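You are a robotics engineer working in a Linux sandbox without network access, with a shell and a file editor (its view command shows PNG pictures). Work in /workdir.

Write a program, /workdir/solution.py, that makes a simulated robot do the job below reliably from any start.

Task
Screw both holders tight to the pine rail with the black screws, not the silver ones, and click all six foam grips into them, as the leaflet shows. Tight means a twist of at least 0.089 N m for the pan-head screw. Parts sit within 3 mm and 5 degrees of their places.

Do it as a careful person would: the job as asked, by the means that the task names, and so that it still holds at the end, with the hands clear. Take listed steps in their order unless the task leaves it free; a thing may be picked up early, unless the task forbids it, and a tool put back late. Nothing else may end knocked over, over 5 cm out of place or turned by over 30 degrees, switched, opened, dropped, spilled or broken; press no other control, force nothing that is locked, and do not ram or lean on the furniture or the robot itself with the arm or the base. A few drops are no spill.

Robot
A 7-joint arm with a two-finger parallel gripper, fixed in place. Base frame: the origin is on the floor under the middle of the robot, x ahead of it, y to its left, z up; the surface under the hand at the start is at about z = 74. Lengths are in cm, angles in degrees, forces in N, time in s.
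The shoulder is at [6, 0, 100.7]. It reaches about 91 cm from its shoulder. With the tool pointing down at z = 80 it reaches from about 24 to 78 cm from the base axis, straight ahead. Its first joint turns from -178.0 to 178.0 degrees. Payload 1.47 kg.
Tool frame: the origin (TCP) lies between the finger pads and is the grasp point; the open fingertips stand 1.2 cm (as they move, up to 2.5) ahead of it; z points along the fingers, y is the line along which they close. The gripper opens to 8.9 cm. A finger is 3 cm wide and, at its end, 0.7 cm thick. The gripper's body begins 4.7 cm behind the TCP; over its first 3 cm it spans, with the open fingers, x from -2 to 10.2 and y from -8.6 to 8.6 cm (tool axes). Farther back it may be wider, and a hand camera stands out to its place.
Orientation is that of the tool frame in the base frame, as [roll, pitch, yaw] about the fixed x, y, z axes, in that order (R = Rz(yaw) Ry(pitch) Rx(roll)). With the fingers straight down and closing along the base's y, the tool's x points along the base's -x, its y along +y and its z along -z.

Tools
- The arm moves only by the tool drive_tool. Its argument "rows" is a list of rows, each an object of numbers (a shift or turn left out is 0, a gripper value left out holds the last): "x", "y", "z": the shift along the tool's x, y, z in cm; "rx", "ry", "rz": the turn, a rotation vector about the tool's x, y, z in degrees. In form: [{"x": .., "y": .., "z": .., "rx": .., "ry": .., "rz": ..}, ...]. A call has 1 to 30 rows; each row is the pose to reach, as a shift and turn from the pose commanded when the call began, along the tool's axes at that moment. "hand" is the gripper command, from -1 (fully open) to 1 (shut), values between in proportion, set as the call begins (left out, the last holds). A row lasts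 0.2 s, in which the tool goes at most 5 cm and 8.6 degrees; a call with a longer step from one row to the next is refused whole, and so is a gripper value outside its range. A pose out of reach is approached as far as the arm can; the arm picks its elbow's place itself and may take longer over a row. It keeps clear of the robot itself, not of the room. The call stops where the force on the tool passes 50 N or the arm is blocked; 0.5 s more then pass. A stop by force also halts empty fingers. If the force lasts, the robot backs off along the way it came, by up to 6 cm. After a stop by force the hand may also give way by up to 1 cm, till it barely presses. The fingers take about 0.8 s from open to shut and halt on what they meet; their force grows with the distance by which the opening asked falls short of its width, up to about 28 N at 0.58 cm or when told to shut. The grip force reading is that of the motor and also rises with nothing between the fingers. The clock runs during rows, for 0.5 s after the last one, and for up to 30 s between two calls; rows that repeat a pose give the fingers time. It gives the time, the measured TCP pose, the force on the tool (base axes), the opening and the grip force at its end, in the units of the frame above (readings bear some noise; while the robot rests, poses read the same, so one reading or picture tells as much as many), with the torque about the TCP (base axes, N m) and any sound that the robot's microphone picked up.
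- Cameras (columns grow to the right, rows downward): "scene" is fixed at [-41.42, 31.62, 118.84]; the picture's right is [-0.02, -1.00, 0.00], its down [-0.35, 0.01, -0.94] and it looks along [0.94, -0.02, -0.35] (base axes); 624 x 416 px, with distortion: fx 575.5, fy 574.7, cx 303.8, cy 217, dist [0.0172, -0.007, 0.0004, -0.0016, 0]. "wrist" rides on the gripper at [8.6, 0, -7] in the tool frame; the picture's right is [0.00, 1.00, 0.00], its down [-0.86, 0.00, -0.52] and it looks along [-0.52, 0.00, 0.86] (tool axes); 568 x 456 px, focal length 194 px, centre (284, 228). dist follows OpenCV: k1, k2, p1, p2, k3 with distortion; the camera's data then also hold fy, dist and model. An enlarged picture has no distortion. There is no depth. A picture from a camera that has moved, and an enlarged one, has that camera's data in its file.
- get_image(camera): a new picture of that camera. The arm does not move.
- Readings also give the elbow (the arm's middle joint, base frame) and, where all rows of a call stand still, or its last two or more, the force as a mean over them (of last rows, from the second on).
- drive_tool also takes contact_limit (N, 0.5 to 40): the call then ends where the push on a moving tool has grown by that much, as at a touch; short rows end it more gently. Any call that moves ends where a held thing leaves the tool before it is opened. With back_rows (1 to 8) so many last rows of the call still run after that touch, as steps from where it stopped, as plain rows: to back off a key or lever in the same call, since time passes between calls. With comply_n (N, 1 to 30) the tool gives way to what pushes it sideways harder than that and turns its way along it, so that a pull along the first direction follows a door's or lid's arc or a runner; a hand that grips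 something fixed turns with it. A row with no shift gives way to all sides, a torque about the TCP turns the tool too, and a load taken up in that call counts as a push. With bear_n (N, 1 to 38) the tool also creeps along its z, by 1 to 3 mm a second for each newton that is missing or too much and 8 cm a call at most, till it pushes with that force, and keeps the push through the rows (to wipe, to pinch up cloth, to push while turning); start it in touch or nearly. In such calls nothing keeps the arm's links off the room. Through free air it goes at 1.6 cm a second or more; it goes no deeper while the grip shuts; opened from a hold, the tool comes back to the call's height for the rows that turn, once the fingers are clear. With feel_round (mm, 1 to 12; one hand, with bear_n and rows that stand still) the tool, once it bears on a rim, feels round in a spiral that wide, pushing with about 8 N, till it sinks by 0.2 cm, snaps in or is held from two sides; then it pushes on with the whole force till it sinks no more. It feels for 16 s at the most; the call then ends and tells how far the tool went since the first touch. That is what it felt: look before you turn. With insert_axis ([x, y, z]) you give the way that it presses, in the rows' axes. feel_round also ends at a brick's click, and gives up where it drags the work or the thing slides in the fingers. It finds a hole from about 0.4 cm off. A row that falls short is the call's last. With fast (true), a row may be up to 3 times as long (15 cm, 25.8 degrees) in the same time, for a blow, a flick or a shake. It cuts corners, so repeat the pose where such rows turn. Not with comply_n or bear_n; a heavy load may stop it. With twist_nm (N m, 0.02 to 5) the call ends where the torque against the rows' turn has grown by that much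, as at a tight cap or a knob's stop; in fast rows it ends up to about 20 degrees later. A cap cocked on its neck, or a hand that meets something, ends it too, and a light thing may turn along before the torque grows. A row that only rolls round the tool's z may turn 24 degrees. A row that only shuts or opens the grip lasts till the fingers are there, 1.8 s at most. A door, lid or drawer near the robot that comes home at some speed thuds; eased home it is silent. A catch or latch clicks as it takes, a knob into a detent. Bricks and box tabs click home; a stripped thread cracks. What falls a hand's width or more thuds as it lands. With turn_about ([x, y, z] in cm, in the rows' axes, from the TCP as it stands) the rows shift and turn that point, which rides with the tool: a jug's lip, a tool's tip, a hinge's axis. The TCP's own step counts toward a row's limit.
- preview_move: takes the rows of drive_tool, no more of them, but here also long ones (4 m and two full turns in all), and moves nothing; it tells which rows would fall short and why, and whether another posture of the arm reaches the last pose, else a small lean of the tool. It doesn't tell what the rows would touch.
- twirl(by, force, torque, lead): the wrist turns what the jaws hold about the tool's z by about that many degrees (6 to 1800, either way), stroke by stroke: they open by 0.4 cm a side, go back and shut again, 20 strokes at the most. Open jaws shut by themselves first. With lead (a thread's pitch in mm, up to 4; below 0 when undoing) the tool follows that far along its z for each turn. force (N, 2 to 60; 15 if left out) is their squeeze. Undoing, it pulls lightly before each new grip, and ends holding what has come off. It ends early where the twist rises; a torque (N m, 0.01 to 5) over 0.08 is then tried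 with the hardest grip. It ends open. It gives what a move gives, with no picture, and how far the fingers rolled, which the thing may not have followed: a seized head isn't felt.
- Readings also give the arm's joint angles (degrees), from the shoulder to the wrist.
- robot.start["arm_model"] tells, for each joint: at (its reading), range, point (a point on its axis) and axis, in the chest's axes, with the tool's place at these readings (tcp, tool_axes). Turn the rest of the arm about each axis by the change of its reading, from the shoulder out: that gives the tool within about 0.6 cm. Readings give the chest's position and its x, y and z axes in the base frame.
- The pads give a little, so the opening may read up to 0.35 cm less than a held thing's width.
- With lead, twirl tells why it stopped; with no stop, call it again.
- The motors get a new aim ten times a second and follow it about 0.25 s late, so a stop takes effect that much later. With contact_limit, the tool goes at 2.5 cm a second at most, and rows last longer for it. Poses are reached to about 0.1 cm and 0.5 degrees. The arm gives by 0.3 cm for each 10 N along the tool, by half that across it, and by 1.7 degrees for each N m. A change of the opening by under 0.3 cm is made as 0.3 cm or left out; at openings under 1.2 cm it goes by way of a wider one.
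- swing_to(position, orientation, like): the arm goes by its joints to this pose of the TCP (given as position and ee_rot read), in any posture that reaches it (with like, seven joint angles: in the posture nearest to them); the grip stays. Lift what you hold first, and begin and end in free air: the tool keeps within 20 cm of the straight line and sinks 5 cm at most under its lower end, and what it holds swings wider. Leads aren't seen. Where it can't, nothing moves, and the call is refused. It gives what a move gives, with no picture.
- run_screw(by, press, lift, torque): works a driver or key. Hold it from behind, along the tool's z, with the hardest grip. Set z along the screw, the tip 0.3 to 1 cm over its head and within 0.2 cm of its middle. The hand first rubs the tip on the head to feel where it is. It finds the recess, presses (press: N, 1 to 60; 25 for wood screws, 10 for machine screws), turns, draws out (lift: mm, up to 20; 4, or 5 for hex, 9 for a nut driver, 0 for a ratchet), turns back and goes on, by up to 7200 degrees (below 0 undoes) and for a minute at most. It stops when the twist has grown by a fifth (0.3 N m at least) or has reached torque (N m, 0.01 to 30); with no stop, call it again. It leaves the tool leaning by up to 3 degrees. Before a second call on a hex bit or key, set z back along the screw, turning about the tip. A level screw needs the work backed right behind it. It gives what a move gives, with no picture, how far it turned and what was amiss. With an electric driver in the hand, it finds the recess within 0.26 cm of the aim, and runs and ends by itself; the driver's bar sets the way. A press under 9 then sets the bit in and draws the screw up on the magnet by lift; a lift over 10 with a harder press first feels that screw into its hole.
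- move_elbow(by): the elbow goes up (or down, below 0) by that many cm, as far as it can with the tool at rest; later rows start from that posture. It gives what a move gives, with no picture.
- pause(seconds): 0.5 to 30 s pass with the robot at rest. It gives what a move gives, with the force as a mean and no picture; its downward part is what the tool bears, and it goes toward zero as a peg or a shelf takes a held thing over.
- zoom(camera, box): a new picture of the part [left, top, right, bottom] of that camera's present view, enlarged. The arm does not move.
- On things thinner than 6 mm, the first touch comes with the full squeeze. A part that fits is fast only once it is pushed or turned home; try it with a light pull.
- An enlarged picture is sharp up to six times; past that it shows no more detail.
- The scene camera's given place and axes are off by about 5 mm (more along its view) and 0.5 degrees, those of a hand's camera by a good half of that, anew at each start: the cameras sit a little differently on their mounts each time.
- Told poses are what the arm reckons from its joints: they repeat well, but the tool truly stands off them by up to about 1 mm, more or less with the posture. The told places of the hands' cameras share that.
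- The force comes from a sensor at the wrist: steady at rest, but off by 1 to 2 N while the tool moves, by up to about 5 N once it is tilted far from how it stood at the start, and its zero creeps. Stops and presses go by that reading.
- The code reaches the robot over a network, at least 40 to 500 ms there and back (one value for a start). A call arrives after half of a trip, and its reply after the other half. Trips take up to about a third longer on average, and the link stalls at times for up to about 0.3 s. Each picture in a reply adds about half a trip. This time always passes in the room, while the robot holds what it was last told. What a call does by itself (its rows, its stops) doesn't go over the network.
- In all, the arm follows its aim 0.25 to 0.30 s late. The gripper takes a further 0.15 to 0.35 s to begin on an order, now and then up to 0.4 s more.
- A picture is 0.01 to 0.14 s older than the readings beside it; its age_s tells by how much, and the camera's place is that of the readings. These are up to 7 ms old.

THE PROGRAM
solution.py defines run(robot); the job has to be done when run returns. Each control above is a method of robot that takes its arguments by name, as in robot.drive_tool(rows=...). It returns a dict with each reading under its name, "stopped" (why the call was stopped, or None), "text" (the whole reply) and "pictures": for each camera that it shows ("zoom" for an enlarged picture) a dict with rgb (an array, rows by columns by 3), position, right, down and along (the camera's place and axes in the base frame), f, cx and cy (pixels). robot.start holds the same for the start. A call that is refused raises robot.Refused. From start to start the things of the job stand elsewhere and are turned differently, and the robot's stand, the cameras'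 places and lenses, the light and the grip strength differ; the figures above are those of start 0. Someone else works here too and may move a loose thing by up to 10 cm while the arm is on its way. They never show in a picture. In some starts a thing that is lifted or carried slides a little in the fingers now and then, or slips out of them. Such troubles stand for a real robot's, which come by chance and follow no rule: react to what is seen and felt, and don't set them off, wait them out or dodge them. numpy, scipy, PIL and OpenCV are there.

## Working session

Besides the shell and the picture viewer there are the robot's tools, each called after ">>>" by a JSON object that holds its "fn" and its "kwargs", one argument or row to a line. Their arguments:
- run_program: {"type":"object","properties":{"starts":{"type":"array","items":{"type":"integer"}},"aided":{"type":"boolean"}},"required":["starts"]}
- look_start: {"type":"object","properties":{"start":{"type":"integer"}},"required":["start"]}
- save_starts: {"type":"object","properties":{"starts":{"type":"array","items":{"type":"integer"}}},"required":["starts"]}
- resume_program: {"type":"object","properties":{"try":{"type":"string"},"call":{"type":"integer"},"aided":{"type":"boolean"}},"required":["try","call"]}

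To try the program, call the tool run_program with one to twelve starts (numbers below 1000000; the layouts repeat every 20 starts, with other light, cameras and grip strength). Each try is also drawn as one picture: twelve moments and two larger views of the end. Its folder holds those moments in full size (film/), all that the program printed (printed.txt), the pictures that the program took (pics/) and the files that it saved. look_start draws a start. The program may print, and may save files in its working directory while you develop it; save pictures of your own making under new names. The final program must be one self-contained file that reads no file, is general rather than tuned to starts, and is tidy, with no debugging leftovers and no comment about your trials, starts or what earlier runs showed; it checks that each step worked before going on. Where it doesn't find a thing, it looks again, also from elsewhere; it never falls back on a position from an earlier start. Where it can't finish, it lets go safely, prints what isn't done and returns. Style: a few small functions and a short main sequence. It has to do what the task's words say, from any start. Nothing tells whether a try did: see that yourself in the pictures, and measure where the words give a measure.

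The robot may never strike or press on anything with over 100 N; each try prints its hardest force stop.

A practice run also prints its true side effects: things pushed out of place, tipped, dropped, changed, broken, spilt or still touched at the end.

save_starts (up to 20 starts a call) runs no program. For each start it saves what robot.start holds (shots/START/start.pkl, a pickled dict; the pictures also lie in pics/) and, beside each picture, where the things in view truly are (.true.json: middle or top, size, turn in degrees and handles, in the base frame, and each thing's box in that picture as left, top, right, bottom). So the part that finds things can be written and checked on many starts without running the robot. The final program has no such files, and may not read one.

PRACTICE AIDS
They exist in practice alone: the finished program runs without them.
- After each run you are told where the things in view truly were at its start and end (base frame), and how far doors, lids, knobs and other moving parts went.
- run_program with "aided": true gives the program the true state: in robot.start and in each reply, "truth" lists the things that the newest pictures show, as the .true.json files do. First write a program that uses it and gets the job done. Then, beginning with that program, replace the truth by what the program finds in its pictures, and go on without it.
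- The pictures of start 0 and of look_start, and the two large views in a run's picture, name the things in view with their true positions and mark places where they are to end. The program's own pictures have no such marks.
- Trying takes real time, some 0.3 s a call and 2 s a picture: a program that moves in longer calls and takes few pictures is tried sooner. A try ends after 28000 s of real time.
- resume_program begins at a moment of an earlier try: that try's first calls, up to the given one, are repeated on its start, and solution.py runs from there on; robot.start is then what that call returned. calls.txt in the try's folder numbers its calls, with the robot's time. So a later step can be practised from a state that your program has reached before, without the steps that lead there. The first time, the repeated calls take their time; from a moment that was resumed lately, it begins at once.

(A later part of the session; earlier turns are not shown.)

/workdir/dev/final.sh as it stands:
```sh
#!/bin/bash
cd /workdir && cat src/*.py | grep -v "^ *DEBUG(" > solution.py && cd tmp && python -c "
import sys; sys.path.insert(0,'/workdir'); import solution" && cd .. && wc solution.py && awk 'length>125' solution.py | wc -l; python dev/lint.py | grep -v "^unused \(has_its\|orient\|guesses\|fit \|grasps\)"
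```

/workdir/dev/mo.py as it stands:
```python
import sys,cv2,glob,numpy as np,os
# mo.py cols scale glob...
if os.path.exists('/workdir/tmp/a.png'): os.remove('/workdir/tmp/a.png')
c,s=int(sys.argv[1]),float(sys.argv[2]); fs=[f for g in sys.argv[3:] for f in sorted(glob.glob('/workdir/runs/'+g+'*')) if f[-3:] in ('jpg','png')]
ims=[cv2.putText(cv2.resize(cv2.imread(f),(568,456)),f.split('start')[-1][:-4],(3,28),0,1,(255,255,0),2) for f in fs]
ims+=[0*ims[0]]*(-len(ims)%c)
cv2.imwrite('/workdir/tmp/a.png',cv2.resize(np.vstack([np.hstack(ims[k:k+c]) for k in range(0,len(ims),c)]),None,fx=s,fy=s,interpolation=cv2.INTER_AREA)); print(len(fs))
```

```bash
cd /workdir && cat src/i_job.py
```

```text
# ---------------------------------------------------------------- the job

TIGHT = 0.089  # N m
MOST_LEAN = 53  # of the fingers to the screwdriver; with more, its tip leaves the picture
HIGHEST_HOLD = 19.7  # above its tip; held higher, it is about to slip out


def look_over(bench):
    """Find the rail and the loose things; where one is missing, look again from elsewhere."""
    if not bench.arm.mount.any():
        bench.find_rail()
    for aside in (0, 4, -4):
        bench.survey(aside)
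        if len(bench.loose + bench.fitted) == Driver.count + Holder.count + Foam.count + Screw.count:
            return


def clear_jig(bench):
    """Fetch the screws that lie too close to the rail to be reached once the holders are on."""
    for part in bench.loose:
        if isinstance(part, Screw) and (abs(origin(inverse(bench.rail) @ part.pose)) < (31, 9, 9)).all():
            bench.inspect(part)
            take(bench, part)
            lay_out(bench, part.pose)


def count_as_fitted(bench, part, pose):
    part.pose = pose
    bench.loose.remove(part)
    bench.fitted.append(part)


def fitted_at(bench, place):
    return next((part for part in bench.fitted if gap(part.pose, place) < 2), None)


def count_as_loose(bench, part):
    bench.fitted.remove(part)
    bench.loose.append(part)


def recess_of(bench, number):
    """The place of the left (0) or right (1) holder."""
    return bench.rail @ shift((HOLDER_AT[number], 0, SEAT))


def on_holder(bench, number, x, height):
    """An upright pose on a holder, `x` to the right of its middle."""
    pose = fitted_at(bench, recess_of(bench, number)).pose
    return pose @ SQUARE[int(axis(pose, X) @ axis(bench.rail, X) < 0)] @ shift((x, 0, height))


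def sight_holder(bench, number, place):
    """The rail has play in its jig: see where a holder is now, and return where a place on it has gone."""
    holder = fitted_at(bench, recess_of(bench, number))
    before = holder.pose
    if not bench.fit(holder, [bench.arm.look(origin(place), 7)], [before], holder.seated, 0.5):
        if not any(part.driven and gap(part.pose, before) < 11 for part in bench.fitted):
            count_as_loose(bench, holder)
        raise Trouble('a holder is not where it was seated')
    return holder.pose @ inverse(before) @ place


def feel_home(bench, place, hover, slacks, stride):
    """Lower the held part into its place; while it stops short by over a (growing) slack, try again on a spiral."""
    arm = bench.arm
    for count in range(16):
        aim = shift(stride * np.sqrt(count) * heading(137.5 * count)) @ place @ bench.grasp
        arm.move(raised(aim, hover), step=0.5, rest=1)
        check_grip(bench)
        above = lower(arm, aim, 2.5, 0.2)
        DEBUG('home', count, origin(inverse(place) @ arm.pose @ inverse(bench.grasp))[:2], above)
        if above < np.interp(count, (0, 5), slacks):
            return check_grip(bench)
        arm.move(raised(aim, hover), step=0.5)
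        if arm.squeeze < 5:
            grip_part(arm, bench.held, bench.span)
    raise Trouble(f'the {bench.held.name} does not sink into its place')


def set_in_recess(bench, recess):
    """Put the held holder into a recess, aiming by the pilot hole on the camera's side."""
    arm = bench.arm
    place = carry(bench, handy(bench, [recess @ half for half in SQUARE[:2]]), (0, -3.6, 1.3))
    look_in_hand(bench, 0.7)
    hole = max((place @ shift(x * X) for x in HOLE_AT), key=lambda hole: origin(hole) @ axis(arm.pose, X))
    off, match = slide_outline(arm.look(origin(hole), 2.5), PILOT_HOLE, hole, 0.6, 1)
    DEBUG('slide', bench, PILOT_HOLE, hole, off, match)
    place = shift(off * (match > 0.6)) @ place
    arm.move(raised(place @ bench.grasp, 1.3), step=1)
    feel_home(bench, place, 0.8, (0.07, 0.12), 0.03)
    release(bench)
    return place


def seat_holder(bench, number):
    """Put a holder into its recess, unless one is there."""
    recess = recess_of(bench, number)
    if fitted_at(bench, recess):
        return None
    holder = nearest(bench, Holder, recess)
    upright = bench.inspect(holder)
    for _ in range(5):
        take(bench, holder)
        if not upright:
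            lay_out(bench, recess)
            upright = bench.inspect(holder)
            continue
        place = set_in_recess(bench, recess)
        if not bench.fit(holder, bench.two_views(holder), [place], holder.set_down, 1):
            break
        corners = apply(inverse(place) @ holder.pose, HOLDER[0]) - HOLDER[0]
        DEBUG('seated', corners[::2, 2], origin(inverse(recess) @ holder.pose))
        if abs(corners).max() < 0.45 and np.ptp(corners[:, 2]) < 0.2 and corners[:, 2].mean() < 0.16:
            holder.shape = SUNK_HOLDER
            return count_as_fitted(bench, holder, level([*holder.pose[:2, 3], recess[2, 3]], holder.yaw()))
    raise Trouble('a holder does not lie flat in its recess')


def facing_holder(bench, point, x, twists):
    """Upright poses at the end `x` of a holder, the fingers pointing at it or, by a twist, away from the robot."""
    away = yaw_of(axis(bench.rail, Y)) - yaw_of(axis(bench.grasp, Z))
    return [level(point, away + np.sign(x) * (90 - twist)) for twist in twists]


def gather(bench, part, spot):
    """Pinch up a part that lies astray about a spot on a dark holder. Returns False if what is there holds fast."""
    arm, bench.held = bench.arm, None
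    height = 1.5 * part.radius
    for clearance in (0.25, 0.15, 0.05):
        bench.back_out()
        arm.grip(2.4 * part.radius)
        over = bench.travel(*(spot @ hand_at(height * Z, yaw, 0, fingertip(0) * Z) for yaw in (0, 180)))
        lower(arm, raised(over, clearance - height))
        if arm.grip(0) > 0.15:
            grasp = inverse(spot @ part.rests[0]) @ arm.pose
            if arm.move(raised(arm.pose, 0.6), step=0.06, contact_limit=3.5):
                arm.grip(2.4 * part.radius)
                return False
            bench.held, bench.grasp, bench.span = part, grasp, arm.width + part.squash / 2
            break
    return True


def gather_screw(bench, screw, number, x):
    return gather(bench, screw, on_holder(bench, number, x + 0.3 * np.sign(x), TAB))


def find_head(bench, place):
    """How far the head of a standing screw is from its place, or None if it is not seen there."""
    off, match = slide_outline(bench.arm.look(origin(place), 2), SCREW_HEAD, place, 0.3, 0)
    DEBUG('slide', bench, SCREW_HEAD, place, off, match)
    return off if match > 0.18 else None


def bed_in(arm, free):
    """Feel on down to the bottom of a hole, giving way to its sides."""
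    for _ in range(6):
        push = arm.force - free
        DEBUG('bed', _, arm.pose[2, 3], push)
        if push[2] > 1 and norm(push[:2]) < 1.2:
            break
        arm.move(shift([*(0.03 * push[:2]), -0.1 * (push[2] <= 1)]) @ arm.pose, rest=3)


def stand_screw(bench, place):
    """Let the held screw down into its hole, let go of it gently and see that it stands."""
    arm = bench.arm
    arm.move(raised(place @ bench.grasp, 1.3), step=1, rest=3)
    free = arm.force
    feel_home(bench, place, 0.9, (0.16, 0.3), 0.06)
    bed_in(arm, free)
    arm.grip(bench.span + 0.4)
    release(bench)
    for _ in range(2):
        if find_head(bench, place) is not None:
            return
        arm.move(raised(arm.pose, 2.5), rest=1)
    raise Trouble('a screw does not stand upright in its hole')


def start_screw(bench, number, x):
    """Stand a screw in its hole, unless one is there."""
    seat_holder(bench, number)
    head = on_holder(bench, number, x, SCREW_TIP)
    if fitted_at(bench, head):
        return
    take_for_fitting(bench, Screw, head)
    screw, between_holders = bench.held, x * HOLDER_AT[number] < 0
    places = facing_holder(bench, origin(head), x, range(18 * between_holders, 61, 6))
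    place = carry(bench, places, (0, -7.5, 1.3))
    look_in_hand(bench)
    place = sight_holder(bench, number, place)
    try:
        stand_screw(bench, place)
    except Trouble:
        if bench.held and bench.arm.width > 0.15 or gather_screw(bench, screw, number, x):
            raise
    count_as_fitted(bench, screw, place)


def sight_driver(bench, sign, tone):
    """See how the screwdriver sits in the fingers: by its handle, then by its tip. Returns whether the tip was seen."""
    arm, upright = bench.arm, bench.arrival @ inverse(bench.grasp)
    look_in_hand(bench, 0.5, (0, 0.8, 1.6, 2.4))
    arm.move(upright @ bench.grasp, rest=1)
    pose = arm.pose @ inverse(bench.grasp)
    off, match = slide_outline(arm.look(origin(pose), 3), BIT, pose, 1.8, sign, tone)
    DEBUG('slide', bench, BIT, pose, off, match)
    if match > 0.5:
        lever = origin(pose) - origin(arm.pose)
        tilt = turn(np.degrees(np.cross(lever, off) / (lever @ lever)))
        bench.grasp = inverse(shift(origin(pose) + off) @ tilt @ shift(-origin(pose)) @ pose) @ arm.pose
    return match > 0.5


def bring_driver(bench, number, x):
    """Bring the screwdriver near a hole, and return its pose in the head of a screw that stands there."""
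    arm = bench.arm
    if bench.held and (bench.grasp[2, 2] > -np.cos(np.radians(MOST_LEAN)) or bench.grasp[2, 3] > HIGHEST_HOLD):
        put_driver_back(bench)
    if not bench.held:
        driver = nearest(bench, Driver, bench.stand)
        bench.inspect(driver)
        bench.stand = level([*driver.pose[:2, 3], bench.stand[2, 3]], driver.yaw())
        take(bench, driver)
    places = facing_holder(bench, origin(on_holder(bench, number, x, SCREW_TIP)), x, (70, 80, 60, 90, 50))
    place = carry(bench, places, (-4 * np.sign(x), -4.5, 5))  # there the tip shows against the holder's dark side
    if not sight_driver(bench, -1, View.lightness):
        raise Trouble('the tip of the screwdriver is not in sight')
    aside = 2.8 * heading(facing(arm.pose) + 30 * np.sign(x))  # there the bit does not hide the head
    arm.move(shift(aside + 1.4 * Z) @ place @ bench.grasp, step=1.5, rest=1)
    return sight_holder(bench, number, place)


def press(arm, free, sound, force, depth, give):
    """Press down harder and harder, giving way sideways, till a sound is heard or the force or the depth is reached."""
    lowest, before = arm.pose[2, 3] - depth, arm.heard[sound]
    for _ in range(16):
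        push = arm.force - free
        DEBUG('pressing', _, arm.pose[2, 3] - lowest - depth, push, arm.torque)
        if arm.heard[sound] > before or push[2] > force or arm.pose[2, 3] < lowest:
            break
        arm.move(shift([*(give * push[:2]), -0.3]) @ arm.pose, step=0.11, rest=8)


def ease(bench, height, force, torque):
    """Slide the screwdriver's tip up or down to a height, giving way to whatever adds to the wrist's force and torque."""
    arm = bench.arm
    for count in range(40):
        tip, push = arm.pose @ inverse(bench.grasp), arm.force - force
        twist = (arm.torque - torque - np.cross(origin(tip) - origin(arm.pose), push) / 100)[2]
        way = height - tip[2, 3]
        drag = -np.sign(way) * push[2]
        DEBUG('ease', way, push, twist)
        if abs(way) < 0.2:
            return
        free = drag < -2 or drag < 1.5 and abs(twist) < 0.1
        step = np.clip(way, -0.5, 0.3) if free else 0.12 * np.sign(way * (3 - drag))
        back = np.clip(6 * twist, -2, 2) + (-1) ** count * (drag > 1.5)
        arm.move(shift([*np.clip(0.05 * push[:2], -0.15, 0.15), step]) @ tip @ turn(back * Z) @ bench.grasp, rest=3)
        check_grip(bench)
    raise Trouble('the bit sticks')


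def run_in(bench, place):
    """Set the bit into a screw and press. Returns whether the clutch has clicked with the head down on the holder."""
    arm, aim, clicks = bench.arm, place @ bench.grasp, bench.arm.heard['click']
    for _ in range(4):
        arm.move(raised(aim, 1), step=0.7, rest=3)
        force, torque = arm.force, arm.torque
        above = lower(arm, aim, 2, 0.4)
        DEBUG('touch', above, origin(inverse(place) @ arm.pose @ inverse(bench.grasp)))
        if gap(arm.pose @ inverse(bench.grasp), raised(place, above)) < 0.13:
            break
    press(arm, force, 'click', 20, 2 + above, 0.015)
    DEBUG('press', arm.pose[2, 3] - aim[2, 3], arm.force - force, arm.torque[2] - torque[2])
    tight = arm.heard['click'] > clicks and arm.pose[2, 3] < aim[2, 3] - 0.85 and arm.torque[2] - torque[2] > TIGHT
    ease(bench, place[2, 3], force, torque)
    arm.move(raised(arm.pose, 2), step=1)
    return tight


def drive_screw(bench, number, x):
    """Drive a screw tight. One that has fallen over, or does not take, is picked off to be stood up anew."""
    start_screw(bench, number, x)
    screw = fitted_at(bench, on_holder(bench, number, x, SCREW_TIP))
    for _ in range(3):
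        place = bring_driver(bench, number, x)
        off = find_head(bench, place)
        if off is None and not screw.driven:
            break
        screw.driven = True
        if run_in(bench, place if off is None else shift(off) @ place):
            return
        DEBUG('!! not tight')
    put_driver_back(bench)
    screw.driven = not gather_screw(bench, screw, number, x)
    if not screw.driven:
        count_as_loose(bench, screw)
    raise Trouble('a screw is not tight')


def stands(bench):
    """Where the screwdriver may go back: where it stood or, if its block has been moved, at a hole seen near there."""
    yield bench.stand
    top, views = raised(bench.stand, BLOCK_TOP), []
    for side in (6, -6):
        offsets = [(0, side * part, -back) for part in (1, 0.3) for back in (19, 23, 15)]
        bench.travel(*(bench.stand @ bench.grasp @ shift(offset) for offset in offsets))
        views.append(bench.arm.look(origin(top), 15))
    for socket, _ in search(views, (top, 12, 12), Socket, [])[:6]:
        x, _, z = apply(inverse(bench.leaflet), origin(socket.pose))
        if abs(x) > 22 or z > 2:
            yield raised(socket.pose, -BLOCK_TOP)


def approach_socket(bench, stand):
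    """Bring the screwdriver beside a socket. Returns its pose there, turned and tilted as far as the arm's reach needs."""
    space = bench.space()
    for tilt, yaw, side in itertools.product(range(8), (0, 8, -8, 16, -16), (2, -2)):
        pose = stand @ turn(yaw * Z) @ turn(-tilt * axis(bench.grasp, Y))
        over = raised(pose @ bench.grasp, 7.5)
        joints = space.posture(over @ shift((0, side, -3)))
        if joints is not None and bench.arm.chain.solve(over, joints) is not None:
            bench.travel(over @ shift((0, side, -3)))
            return pose
    return None


def find_socket(bench):
    """Look for the socket of the screwdriver's block, and return the pose in which the screwdriver is to go into it."""
    for stand in stands(bench):
        pose = approach_socket(bench, stand)
        if pose is not None:
            off, match = slide_outline(bench.arm.look(apply(stand, BLOCK_TOP * Z), 2.5), SOCKET, stand, 1, 1)
            DEBUG('socket', off, match, turn_of(inverse(stand) @ pose))
            if match > 0.52:
                bench.stand = shift(off) @ stand
                return shift(off) @ pose
    raise Trouble('the block of the screwdriver is not in sight')


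def put_driver_back(bench):
    arm = bench.arm
    if bench.held:
        place = find_socket(bench)
        sight_driver(bench, 1, View.woodiness)
        arm.move(raised(place @ bench.grasp, 8), step=1, rest=3)
        force, torque = arm.force, arm.torque
        feel_home(bench, raised(place, 5.2), 1.8, (0.3, 0.55), 0.25)
        ease(bench, place[2, 3] + 2.5, force, torque)
        lower(arm, place @ bench.grasp, 4, 0.2)
        release(bench, 2)


def drop_foam(bench, number, x):
    """Set a foam grip's foot into its pocket, well in the middle, and let it slide down."""
    entry = on_holder(bench, number, x, HOLDER_TOP + 0.8)
    take_for_fitting(bench, Foam, entry)
    foam = bench.held
    bench.snaps[number, x] = bench.arm.heard['snap']
    entry = sight_holder(bench, number, carry(bench, handy(bench, [entry @ half for half in SQUARE[:2]]), 2.5 * Z))
    DEBUG('inhand', bench, entry)
    feel_home(bench, entry, 1.8, (0.6, 0.65), 0.1)
    bench.arm.centre(entry @ bench.grasp)
    DEBUG('entry', origin(inverse(entry) @ bench.arm.pose @ inverse(bench.grasp)), bench.arm.width, bench.arm.squeeze)
    release(bench)
    bench.loose.remove(foam)


def click_foam(bench, number, x):
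    """Press what is in a pocket home with the shut fingers. Returns how far it stood above its place, and the force used."""
    arm, top = bench.arm, on_holder(bench, number, x, FOAM_TOP)
    arm.grip(0)
    hands = (turn(lean * Y) @ hand_at(0 * Z, yaw, 0, fingertip(0) * Z) for lean in (0, -8, 8, -16, 16) for yaw in (90, -90))
    touch = raised(bench.travel(*(raised(top, 4) @ hand for hand in hands)), -4)
    free, snaps = arm.rest(), arm.heard['snap']
    above = lower(arm, touch, 4, 0.8)
    DEBUG('top', above)
    if -0.6 < above < 1.5 and arm.heard['snap'] == snaps:
        press(arm, free, 'snap', 36, 1 + above, 0.035)
    force = arm.force[2] - free[2]
    arm.move(raised(touch, 4), step=1, rest=1)
    DEBUG('foam', bench, raised(top, -2.1))
    return above, force


def fit_foam(bench, number, x):
    """Fill a pocket, unless a foam grip has gone into it in an earlier go, and press till it has snapped."""
    heard, top = bench.arm.heard, on_holder(bench, number, x, FOAM_TOP)
    if (number, x) not in bench.snaps or click_foam(bench, number, x)[0] < -0.6:
        drop_foam(bench, number, x)
    for _ in range(4):
        above, bench.efforts[number, x] = click_foam(bench, number, x)
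        if above < -0.6:
            raise Trouble('a foam grip has missed its pocket')
        if heard['snap'] > bench.snaps[number, x]:
            return bench.fitted.append(Foam(raised(top, -2.1)))
    if above > 0.8:
        gather(bench, Foam(top), raised(top, 0.2))
    raise Trouble('a foam grip has not clicked')


def secure_foams(bench):
    """Listen whether all foam grips stay in; while one has popped out, press them again, the stiffest first."""
    arm = bench.arm
    for _ in range(4):
        arm.rest(5)
        snaps = arm.heard['snap']
        if snaps - arm.heard['pop'] >= Foam.count:
            return
        for slot in sorted(bench.efforts, key=bench.efforts.get, reverse=True):
            if arm.heard['snap'] == snaps:
                click_foam(bench, *slot)
    raise Trouble('a foam grip pops out again')


def empty_hand(bench):
    """Feel whether the fingers still hold something, and if so put it down."""
    arm, part = bench.arm, bench.held
    arm.rest(1)
    if part and arm.width > 0.15 and arm.squeeze > LEAST_SQUEEZE:
        put_driver_back(bench) if isinstance(part, Driver) else lay_out(bench, arm.pose)
    bench.held = None


def withdraw(bench):
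    """Put down what the fingers still hold, on the bench if nowhere else, and take the hand away."""
    with contextlib.suppress(Trouble):
        empty_hand(bench)
    if bench.held:
        bench.back_out()
        lay_out(bench, bench.arm.pose)
    if bench.rail is not None:
        bench.travel(bench.rail @ HOME)


def let_go(bench):
    """Set the held part down gently on whatever is under it."""
    lower(bench.arm, raised(bench.arm.pose, BENCH_HEIGHT - bench.arm.pose[2, 3]))
    release(bench)


def attempt(bench, step, *details):
    """Do a step; after trouble, empty the hand, see where everything lies now and try again."""
    for tries in range(12):
        try:
            if tries:
                bench.back_out()
            if tries and step not in (look_over, withdraw):
                empty_hand(bench)
                look_over(bench)
            step(bench, *details)
            return True
        except (Trouble, bench.arm.robot.Refused) as trouble:
            print(f'Trouble: {trouble}.')
    return False


def run(robot):
    bench = Bench(Arm(robot))
    holes, slots = (list(itertools.product((0, 1), places)) for places in (HOLE_AT, SLOT_AT))
    steps = [(look_over,), (clear_jig,), (seat_holder, 0), (seat_holder, 1)]
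    steps += [(step, *hole) for step in (start_screw, drive_screw) for hole in holes] + [(put_driver_back,)]
    steps += [(fit_foam, *slot) for slot in slots] + [(secure_foams,)]
    while steps and attempt(bench, *steps[0]):
        DEBUG('stage', bench, steps[0][0].__name__, *steps[0][1:])
        steps.pop(0)
    if not attempt(bench, withdraw) and bench.held:
        let_go(bench)
    for step, *details in steps:
        print('Not done:', step.__name__.replace('_', ' '), *details)
```

```bash
cd /workdir && cp solution.py dev/final_v3.py && for s in 140 141 142 143 144 145 146 147 148 149; do echo "== $s: drops $(grep -c '!! drop' runs/134_start$s/log.txt) troubles $(grep -c Trouble runs/134_start$s/printed.txt)"; grep Trouble runs/134_start$s/printed.txt | sort | uniq -c | head -8; done; ls runs/134_start145 | head -30
```

```text
== 140: drops 8 troubles 0
== 141: drops 8 troubles 0
== 142: drops 4 troubles 0
== 143: drops 6 troubles 0
== 144: drops 3 troubles 0
== 145: drops 2 troubles 0
== 146: drops 7 troubles 0
== 147: drops 5 troubles 0
== 148: drops 7 troubles 0
== 149: drops 6 troubles 0
calls.txt
film
film.png
fit0086_0.jpg
fit0086_0.pkl
fit0086_1.jpg
fit0086_1.pkl
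fit0089_0.jpg
fit0089_0.pkl
fit0098_0.jpg
fit0098_0.pkl
fit0113_0.jpg
fit0113_0.pkl
fit0113_1.jpg
fit0113_1.pkl
fit0121_0.jpg
fit0121_0.pkl
fit0121_1.jpg
fit0121_1.pkl
fit0124_0.jpg
fit0124_0.pkl
fit0172_0.jpg
fit0172_0.pkl
fit0172_1.jpg
fit0172_1.pkl
fit0175_0.jpg
fit0175_0.pkl
fit0183_0.jpg
fit0183_0.pkl
fit0195_0.jpg
```

```bash
cd /workdir && cut -c1-200 runs/134_start145/log.txt | head -120
```

```text
  calibrated 18 [ 0.03 -0.13 -0.02 -0.17 -0.18 -0.2  -0.52  0.06  0.    0.13] 0.04
  scores leaflet [0.87]
  scores screwdriver [0.68]
  scores holder [0.82 0.74 0.4 ]
  scores foam grip [0.87 0.84 0.84 0.84 0.84 0.81 0.38]
  scores screw [0.91 0.86 0.85 0.84 0.43 0.37]
survey 82 leafle -3,19; screwd 34,7; holder -1,-14 25,-24; foam g -49,14 -16,-17 -8,11 -37,3 -8,-23 -26,-17; screw 46,-23 18,-15 22,-13 -1,-22;
STAGE look_over call 82 time 102.8 cpu 7
STAGE clear_jig call 82 time 102.8 cpu 7
  fit 86 holder 2 0.76 [-0.   -0.05 -0.01] [-0.  0. -0.] err [ 0.03  0.12 -0.01] tilt 0 yaw -16
  take holder -1.6 0 False 3.4 5.0 [-0. -0. -1.]
  fit 89 holder 1 0.98 [0.04 0.02 0.  ] [-0. -0.  0.] err [-0.02  0.11 -0.01] tilt 0 yaw -16
  lowered 0.06
  fit 98 holder H 0.94 [ 0.05 -0.01 -0.  ] [ 0. -0. -0.] err [-0.16  0.05 -0.02] tilt 1 yaw -0
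  hole0099 [0.   0.04] 0.97
  home 0 [-0.    0.03] 0.27
  home 1 [ 0.02 -0.01] 0.01
  fit 113 holder 2 0.95 [-0.06 -0.   -0.02] [-0. -0. -0.] err [-0.07  0.06  0.01] tilt 0 yaw -0
  seated [ 0.01 -0.03  0.03 -0.  ] [0.01 0.04 0.  ]
STAGE seat_holder 0 call 113 time 154.2 cpu 8
  fit 121 holder 2 0.96 [ 0.16 -0.5  -0.01] [-0.  0.  0.] err [ 0.06  0.12 -0.01] tilt 0 yaw -4
  take holder -1.6 0 False 3.4 5.0 [-0. -0. -1.]
  fit 124 holder 1 0.98 [ 0.06 -0.02  0.  ] [-0. -0.  0.] err [-0.    0.14 -0.01] tilt 0 yaw -4
  lowered -0.05
    131 STOPPED stopped in row 10: the held thing left the tool; the commanded pose is now the measured one
Trouble: stopped in row 10: the held thing left the tool; the commanded pose is now the measured one.
  scores leaflet [0.87]
  scores screwdriver [0.68]
  scores holder [0.78]
  scores foam grip [0.87 0.85 0.85 0.84 0.84 0.81 0.35]
  scores screw [0.91 0.86 0.85 0.85 0.49 0.35]
survey 166 leafle -3,19; screwd 34,7; holder 12,-11; foam g -49,14 -16,-17 -8,-23 -8,11 -37,3 -26,-17; screw 46,-23 18,-15 22,-13 -1,-22;
  fit 172 holder 2 0.91 [-0.2  -0.01  0.01] [ 0. -0. -0.] err [0.03 0.13 0.02] tilt 0 yaw 2
  take holder -1.6 0 False 3.4 5.0 [ 0. -0. -1.]
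  fit 175 holder 1 0.95 [-0.06 -0.03  0.  ] [0. 0. 0.] err [-0.03  0.11  0.02] tilt 0 yaw 2
  lowered 0.01
  fit 183 holder H 0.87 [ 0.02 -0.   -0.01] [-0. -0. -0.] err [-0.11  0.09  0.07] tilt 1 yaw -0
  hole0184 [0.06 0.1 ] 0.97
  home 0 [0.05 0.  ] 0.04
  fit 195 holder 2 0.91 [ 0.06 -0.03 -0.08] [-0.  0. -0.] err [-0.05  0.06 -0.03] tilt 0 yaw -0
  seated [-0.01 -0.03 -0.03 -0.05] [ 0.07  0.08 -0.03]
STAGE seat_holder 1 call 195 time 271.6 cpu 12
  fit 202 screw 2 0.66 [ 0.07  0.02 -0.02] [ 0. -0. -0.] err [ 0.09  0.05 -0.03] tilt 81 yaw 74
  fit 202 screw 2 0.75 [-0.02  0.   -0.  ] [ 0. -1.  6.] err [ 0.09  0.05 -0.02] tilt 81 yaw 74
  fit 205 screw 1 0.76 [-0.02  0.04 -0.13] [ 0. -0. -0.] err [-0.04  0.06 -0.02] tilt 81 yaw 74
  lowered 0.17
!! drop screw 212 [-12. -14.   6.]
Trouble: the held thing left the tool.
  scores leaflet [0.87]
  scores screwdriver [0.68]
  scores holder [0.4]
  scores foam grip [0.87 0.85 0.84 0.84 0.83 0.81 0.37]
  scores screw [0.91 0.86 0.85 0.61 0.47 0.31]
survey 254 leafle -3,19; screwd 34,7; holder ; foam g -49,14 -8,-23 -37,3 -8,11 -16,-17 -26,-17; screw 46,-23 18,-15 22,-13 -13,-17;
  fit 259 screw 2 0.82 [ 0.16 -0.01 -0.64] [-98.  58. -84.] err [-0.07  0.08  0.01] tilt 180 yaw -32
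  take screw 4.3 0 False 0.6 2.2 [-0.61  0.1  -0.79]
  fit 263 screw 1 0.81 [-0. -0.  0.] [0. 0. 4.] err [-0.07  0.08  0.01] tilt 180 yaw -32
  lowered -0.02
  fit 281 screw 2 0.82 [-1.18 -0.05 -0.66] [   0.    2. -180.] err [0.01 0.04 0.01] tilt 81 yaw 61
  fit 285 screw 1 0.91 [-0.01 -0.04 -0.03] [-0.  0.  0.] err [0.04 0.09 0.01] tilt 81 yaw 61
  lowered 0.14
!! drop screw 292 [ -8. -12.   9.]
    293 heard: thud
Trouble: the held thing left the tool.
  scores leaflet [0.87]
  scores screwdriver [0.67]
  scores holder []
  scores foam grip [0.87 0.85 0.85 0.84 0.84 0.81 0.37]
  scores screw [0.91 0.88 0.85 0.85 0.39 0.3 ]
survey 331 leafle -3,19; screwd 34,7; holder ; foam g -49,14 -17,-16 -8,-23 -37,3 -8,11 -26,-17; screw 46,-23 -6,-12 18,-15 22,-13;
  fit 340 screw 2 0.82 [-0.13  0.08 -1.34] [-172.   -0.   27.] err [-0.06  0.11 -0.03] tilt 81 yaw 69
  take screw -1.52 0 False 0.9 2.5 [ 0. -0. -1.]
  fit 343 screw 1 0.88 [ 0.   -0.05  0.04] [-0.  0.  0.] err [-0.11  0.16 -0.03] tilt 81 yaw 69
  lowered -0.02
  fit 363 screw 2 0.95 [ 0.02  0.   -0.05] [ 1.  0. -0.] err [-0.09  0.06  0.01] tilt 81 yaw 58
  fit 367 screw 1 0.88 [-0.01 -0.04 -0.04] [-0.  0.  0.] err [-0.14  0.01  0.01] tilt 81 yaw 58
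  lowered 0.12
  fit 376 screw H 0.86 [-0.01 -0.02  0.02] [ 1.  1. -0.] err [-0.11  0.07  0.  ] tilt 2 yaw 17
  fit 377 holder 1 0.94 [0.14 0.05 0.  ] [0. 0. 0.] err [-0.28 -0.03  0.  ] tilt 0 yaw -0
  home 0 [-0.08  0.04] 0.06
  bed 0 81.0 [-0.35  0.06  0.5 ]
  bed 1 81.0 [-0.03  0.23  2.42]
  head0386 [-0.16  0.16] 0.24
STAGE start_screw 0 -9.3 call 386 time 595.5 cpu 34
  fit 396 screw 2 0.76 [-0.17  0.1  -1.29] [-176.   -0.   28.] err [0.01 0.06 0.01] tilt 81 yaw -31
  fit 400 screw 1 0.85 [-0.01 -0.02 -0.07] [-0.  0.  0.] err [0.06 0.12 0.01] tilt 81 yaw -31
  lowered 0.18
  fit 407 screw H 0.64 [-0.    0.02 -0.03] [ 0. -0. -0.] err [-0.09  0.11 -0.  ] tilt 1 yaw -33
  fit 408 holder 1 0.84 [-0.27  0.01  0.  ] [ 0.  0. -0.] err [-0.01 -0.04  0.  ] tilt 0 yaw -0
  home 0 [0.06 0.02] -0.05
  bed 0 80.99 [-0.86  0.25  0.74]
  bed 1 81.01 [-3.08 -0.55  2.78]
  bed 2 81.0 [-0.31  2.19  2.28]
  bed 3 80.99 [-0.95  0.98  3.03]
  bed 4 80.99 [1.13 0.87 2.69]
  bed 5 80.99 [1.98 0.4  2.82]
  head0422 [-0.04  0.08] 0.32
STAGE start_screw 0 9.3 call 422 time 659.7 cpu 36
  fit 430 screw 2 0.81 [0.06 0.14 0.14] [-5. -0.  1.] err [0.   0.07 0.01] tilt 81 yaw -49
  take screw -1.56 0 False 0.9 2.5 [ 0. -0. -1.]
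  fit 433 screw 1 0.7 [-0.01  0.   -0.04] [ 1.  0. -0.] err [-0.03  0.04  0.01] tilt 81 yaw -49
  lowered 0.02
  fit 452 screw 2 0.87 [-0.04  0.04  0.03] [-1.  0.  0.] err [0.   0.02 0.02] tilt 81 yaw 82
  fit 456 screw 1 0.87 [-0.   -0.03 -0.01] [-0. -0.  0.] err [0.02 0.06 0.03] tilt 81 yaw 82
  lowered 0.15
  fit 466 screw H 0.72 [-0.   -0.01 -0.  ] [-1. -1.  0.] err [0.03 0.17 0.02] tilt 1 yaw 63
  fit 467 holder 1 0.92 [-0.03 -0.22  0.  ] [0. 0. 0.] err [-0.08  0.1   0.  ] tilt 0 yaw -0
  home 0 [-0.    0.05] 0.49
  home 1 [-0.06  0.04] 0.56
  home 2 [-0.02 -0.04] 0.53
  home 3 [0.01 0.11] 0.02
  bed 0 81.02 [-0.55 -0.57  0.67]
  bed 1 81.01 [-0.88 -0.55  2.29]
  head0487 [0.14 0.04] 0.45
STAGE start_screw 1 -9.3 call 487 time 772.9 cpu 40
  fit 495 screw 2 0.77 [-0.21  0.02 -1.27] [-177.    0.   28.] err [0.02 0.15 0.06] tilt 81 yaw -1
  take screw -0.29 0 False 0.9 2.5 [ 0.13 -0.23 -0.97]
  fit 500 screw 1 0.75 [ 0.01 -0.    0.07] [-1.  0.  0.] err [0.04 0.09 0.07] tilt 81 yaw -1
  lowered 0.11
  fit 518 screw 2 0.75 [-0.02  0.04 -0.06] [ 2.  0. -0.] err [0.02 0.07 0.06] tilt 81 yaw 58
```

```bash
cd /workdir && ls runs/134_start145/*.pkl | grep stage; grep STAGE runs/134_start145/log.txt; cat dev/rs.py; cat dev/stress.py; python dev/mo.py 4 1 134_start145/head
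```

```text
runs/134_start145/stage113.pkl
runs/134_start145/stage195.pkl
runs/134_start145/stage386.pkl
runs/134_start145/stage422.pkl
runs/134_start145/stage487.pkl
runs/134_start145/stage543.pkl
runs/134_start145/stage82.pkl
STAGE look_over call 82 time 102.8 cpu 7
STAGE clear_jig call 82 time 102.8 cpu 7
STAGE seat_holder 0 call 113 time 154.2 cpu 8
STAGE seat_holder 1 call 195 time 271.6 cpu 12
STAGE start_screw 0 -9.3 call 386 time 595.5 cpu 34
STAGE start_screw 0 9.3 call 422 time 659.7 cpu 36
STAGE start_screw 1 -9.3 call 487 time 772.9 cpu 40
STAGE start_screw 1 9.3 call 543 time 886.5 cpu 45
STAGE drive_screw 0 -9.3 call 543 time 886.5 cpu 45
STAGE drive_screw 0 9.3 call 543 time 886.5 cpu 45
STAGE drive_screw 1 -9.3 call 543 time 886.5 cpu 45
STAGE drive_screw 1 9.3 call 543 time 886.5 cpu 45
STAGE put_driver_back call 543 time 886.5 cpu 45
STAGE fit_foam 0 -5.2 call 543 time 886.5 cpu 45
STAGE fit_foam 0 0.0 call 543 time 886.5 cpu 45
STAGE fit_foam 0 5.2 call 543 time 886.5 cpu 45
STAGE fit_foam 1 -5.2 call 543 time 886.5 cpu 45
STAGE fit_foam 1 0.0 call 543 time 886.5 cpu 45
STAGE fit_foam 1 5.2 call 543 time 886.5 cpu 45
STAGE secure_foams call 543 time 886.5 cpu 45
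# rs.py RUN/pkl 'code' [RUN/pkl 'code' ...] builds a resume program
import sys, re
out = "QUIET = ['hole', 'scores', 'notch', 'lowered', 'ease', 'pressing', 'slide', 'fit', 'inhand', 'entry', 'touch', 'top', 'socket']\nCASES = []\n"
for f, code in zip(sys.argv[1::2], sys.argv[2::2]):
    run, name = f.split('/'); n = int(re.sub(r'\D', '', name))
    t = [float(l.split()[2]) for l in open(f'/workdir/runs/{run}/trace.txt') if int(l.split()[0]) <= n][-1]
    out += f"CASES.append(({t}, '/workdir/runs/{f}.pkl', {code!r}))\n"; print(run, n, t)
out += """def run(robot):
    _, f, code = min(CASES, key=lambda c: abs(c[0] - robot.start['time_s']))
    b = restore(robot, f); a = b.arm
    exec(code, dict(globals(), b=b, a=a))
"""
import glob
open('/workdir/solution.py', 'w').write(''.join(open(f).read() for f in sorted(glob.glob('/workdir/src/*.py')) + ['/workdir/dev/dbg.py']) + out)

# practice only: let parts fall at random moments, to try the recovery
CHANCE = dict(Screw=0.5)
LAST = 'start_screw'
_pick, _follow, _attempt = pick, Arm.follow, attempt
S = dict(due=None, n=0, step=0)
def pick(bench, part, *a):
    S['due'] = None
    _pick(bench, part, *a)
    rng = S.setdefault('rng', np.random.default_rng(int(abs(bench.arm.mount).sum() * 1e6)))
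    S['bench'] = bench
    if rng.uniform() < CHANCE.get(type(part).__name__, 0) and S['step'] < 3: S['due'] = rng.integers(0, 38 if len(a) > 3 else 22)
def _fo(s, poses, **o):
    if 'hand' in o: S['hand'] = o['hand']; S['due'] = None
    elif S['due'] is not None and S['bench'].held:
        if S['due'] < len(poses):
            k = S['due']; S['due'] = None; S['step'] += 1
            if k: _follow(s, poses[:k], **o)
            b = S['bench']; print('!! drop', b.held.name, s.robot.calls, origin(inverse(b.rail) @ s.pose @ inverse(b.grasp)).round())
            near = [p for p in poses[k:k + 3]]
            if gap(near[0], s.pose) > 4.5 or norm(turn_of(inverse(s.pose) @ near[0])) > 8.5: near = [s.pose]
            _follow(s, near + near[-1:] * 2, hand=float(1 - 2 * (b.span + 1) / 8.87))
            if type(b.held) is not Screw and s.pose[2, 3] < 74 + 14: s.move(raised(s.pose, 3))
            _follow(s, [s.pose] * 4, hand=S['hand'])
            s.stopped = 'the held thing left the tool'
            return s.stopped
        S['due'] -= len(poses)
    return _follow(s, poses, **o)
Arm.follow = _fo
def attempt(bench, step, *d):
    S['step'] = 0
    return _attempt(bench, step, *d) if step.__name__ not in SKIP else True
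SKIP = ('drive_screw', 'fit_foam', 'secure_foams')
def print(*a, **k):
    builtins.print(*a, **k, file=_log)
    if str(a[0]).startswith('Not done') and not S.get('said'): builtins.print(*a); S['said'] = 1
4
```

View /workdir/tmp/a.png

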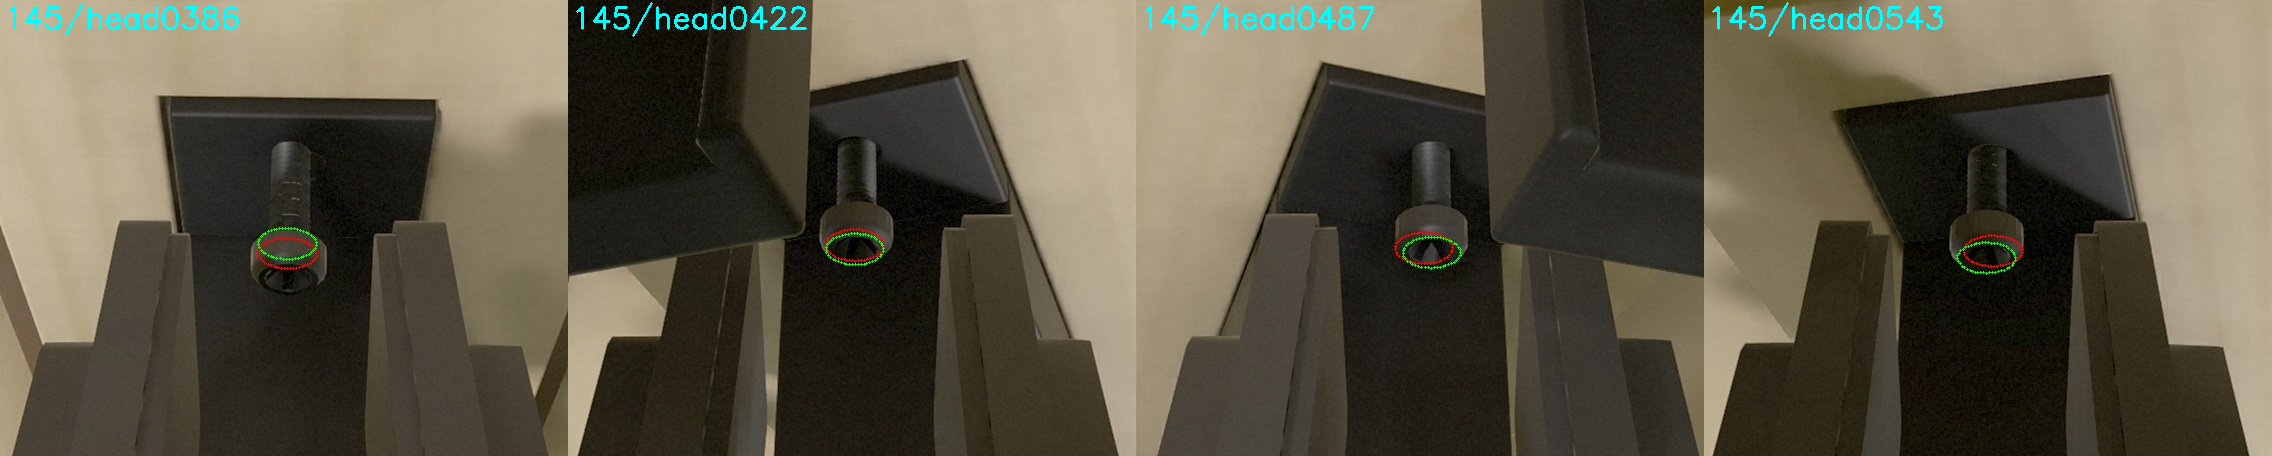

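```bash
cd /workdir && python dev/rs.py 134_start145/stage543 "print(attempt(b, drive_screw, 0, HOLE_AT[0])); put_driver_back(b)"
```

```text
134_start145 543 886.5
```

>>> {"fn": "resume_program", "kwargs": {
  "try": "134_start145",
  "call": 543,
  "aided": true
}}

```text
start 145: the program ran to its end; ended at 1305 s after 233 calls; force stops 0; side effects: none; picture: runs/135_start145/film.png
truly, at the start (base frame, cm): three-slot holder middle [41.6, 19.2, 77.0], turned -61.0 degrees; three-slot holder middle [53.1, -6.0, 77.0], turned -49.0 degrees; foam grip middle [22.1, 34.9, 75.3], turned 131.0 degrees; foam grip middle [54.6, 41.8, 75.3], turned -14.0 degrees; foam grip middle [29.0, 28.2, 75.3], turned 82.0 degrees; foam grip middle [28.6, 56.9, 75.3], turned 78.0 degrees; foam grip middle [30.5, 18.0, 75.3], turned -76.0 degrees; foam grip middle [27.4, 72.6, 75.3], turned -164.0 degrees; pan-head screw middle [58.6, 3.4, 74.3], turned -112.0 degrees; pan-head screw middle [35.6, 13.7, 74.3], turned -151.0 degrees; pan-head screw middle [54.4, 5.4, 74.3], turned -76.0 degrees; screw block middle [65.6, -6.2, 75.1], turned -45.0 degrees; electric cross screwdriver middle [81.7, 9.1, 89.9], turned -47.0 degrees
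truly, at the end (base frame, cm): three-slot holder middle [44.3, 36.1, 80.5], turned -45.0 degrees; three-slot holder middle [60.5, 19.9, 80.5], turned -45.0 degrees; foam grip middle [22.1, 34.9, 75.3], turned 131.0 degrees; foam grip middle [54.6, 41.8, 75.3], turned -14.0 degrees; foam grip middle [29.0, 28.2, 75.3], turned 82.0 degrees; foam grip middle [28.6, 56.9, 75.3], turned 78.0 degrees; foam grip middle [30.5, 18.0, 75.3], turned -76.0 degrees; foam grip middle [27.4, 72.6, 75.3], turned -164.0 degrees; pan-head screw middle [54.0, 26.5, 78.5], turned -162.0 degrees; pan-head screw middle [37.7, 42.7, 77.4], turned 110.0 degrees; electric cross screwdriver middle [81.7, 9.0, 89.9], turned -46.0 degrees; way bar (green end pushed in: it drives in; red: o middle [81.4, 8.7, 84.8], slid to 0.5 (shut -0.5, open 0.5); electric cross screwdriver shaft middle [81.8, 9.2, 79.5], turned to -2261.5 degrees (shut 0.0, open 360.0); tool block middle [81.8, 9.2, 77.5], turned -47.0 degrees; screw block middle [65.6, -6.2, 75.1], turned -45.0 degrees; rack top rail middle [52.5, 28.0, 75.9], turned -45.0 degrees
truly, parts that move: way bar (green end pushed in: it drives in; red: o slides from -5 (shut) to 5 (open) mm: 5 at the start, 5 to 5 on the way, 5 at the end; electric cross screwdriver shaft turns from 0 (shut) to 360 (open) degrees: 0 at the start, -2261.5 to 0 on the way, -2261.5 at the end
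  take screwdriver 8.34 0 False 4.1 6.2 [ 0.02  0.72 -0.69]
  head0025 [ 0.24 -0.16] 0.12
  home 0 [-0.   -0.03] -0.19
Trouble: a screw is not tight.
survey 98 leafle -3,19; screwd 34,7; holder ; foam g -49,14 -37,3 -17,-16 -8,11 -8,-23 -26,-17; screw -12,-14;
  take screw -0.1 0 False 0.9 2.5 [-0.48 -0.13 -0.87]
  home 0 [-0.03 -0.03] 0.48
  home 1 [-0.08  0.02] 0.49
  home 2 [ 0.06 -0.02] 0.48
  home 3 [-0.03  0.14] 0.48
  home 4 [-0.11 -0.08] 0.49
  home 5 [0.14 0.06] -0.08
  bed 0 80.85 [ 0.43  0.76 -0.79]
  bed 1 80.85 [-0.45 -0.68  2.08]
  take screwdriver 8.4 0 False 4.1 6.2 [ 0.01  0.73 -0.69]
    205 heard: click
  press -1.28 [ 0.85 -1.28 11.8 ] 0.35
True
  tip0218 [0.52 0.38] 0.6
  home 0 [-0.05 -0.05] -0.25
```

```bash
cd /workdir && dev/final.sh && cmp solution.py dev/final_v3.py && grep -c DEBUG solution.py
```

```text
 1572  9884 76659 solution.py
0
once []
[]
0
```

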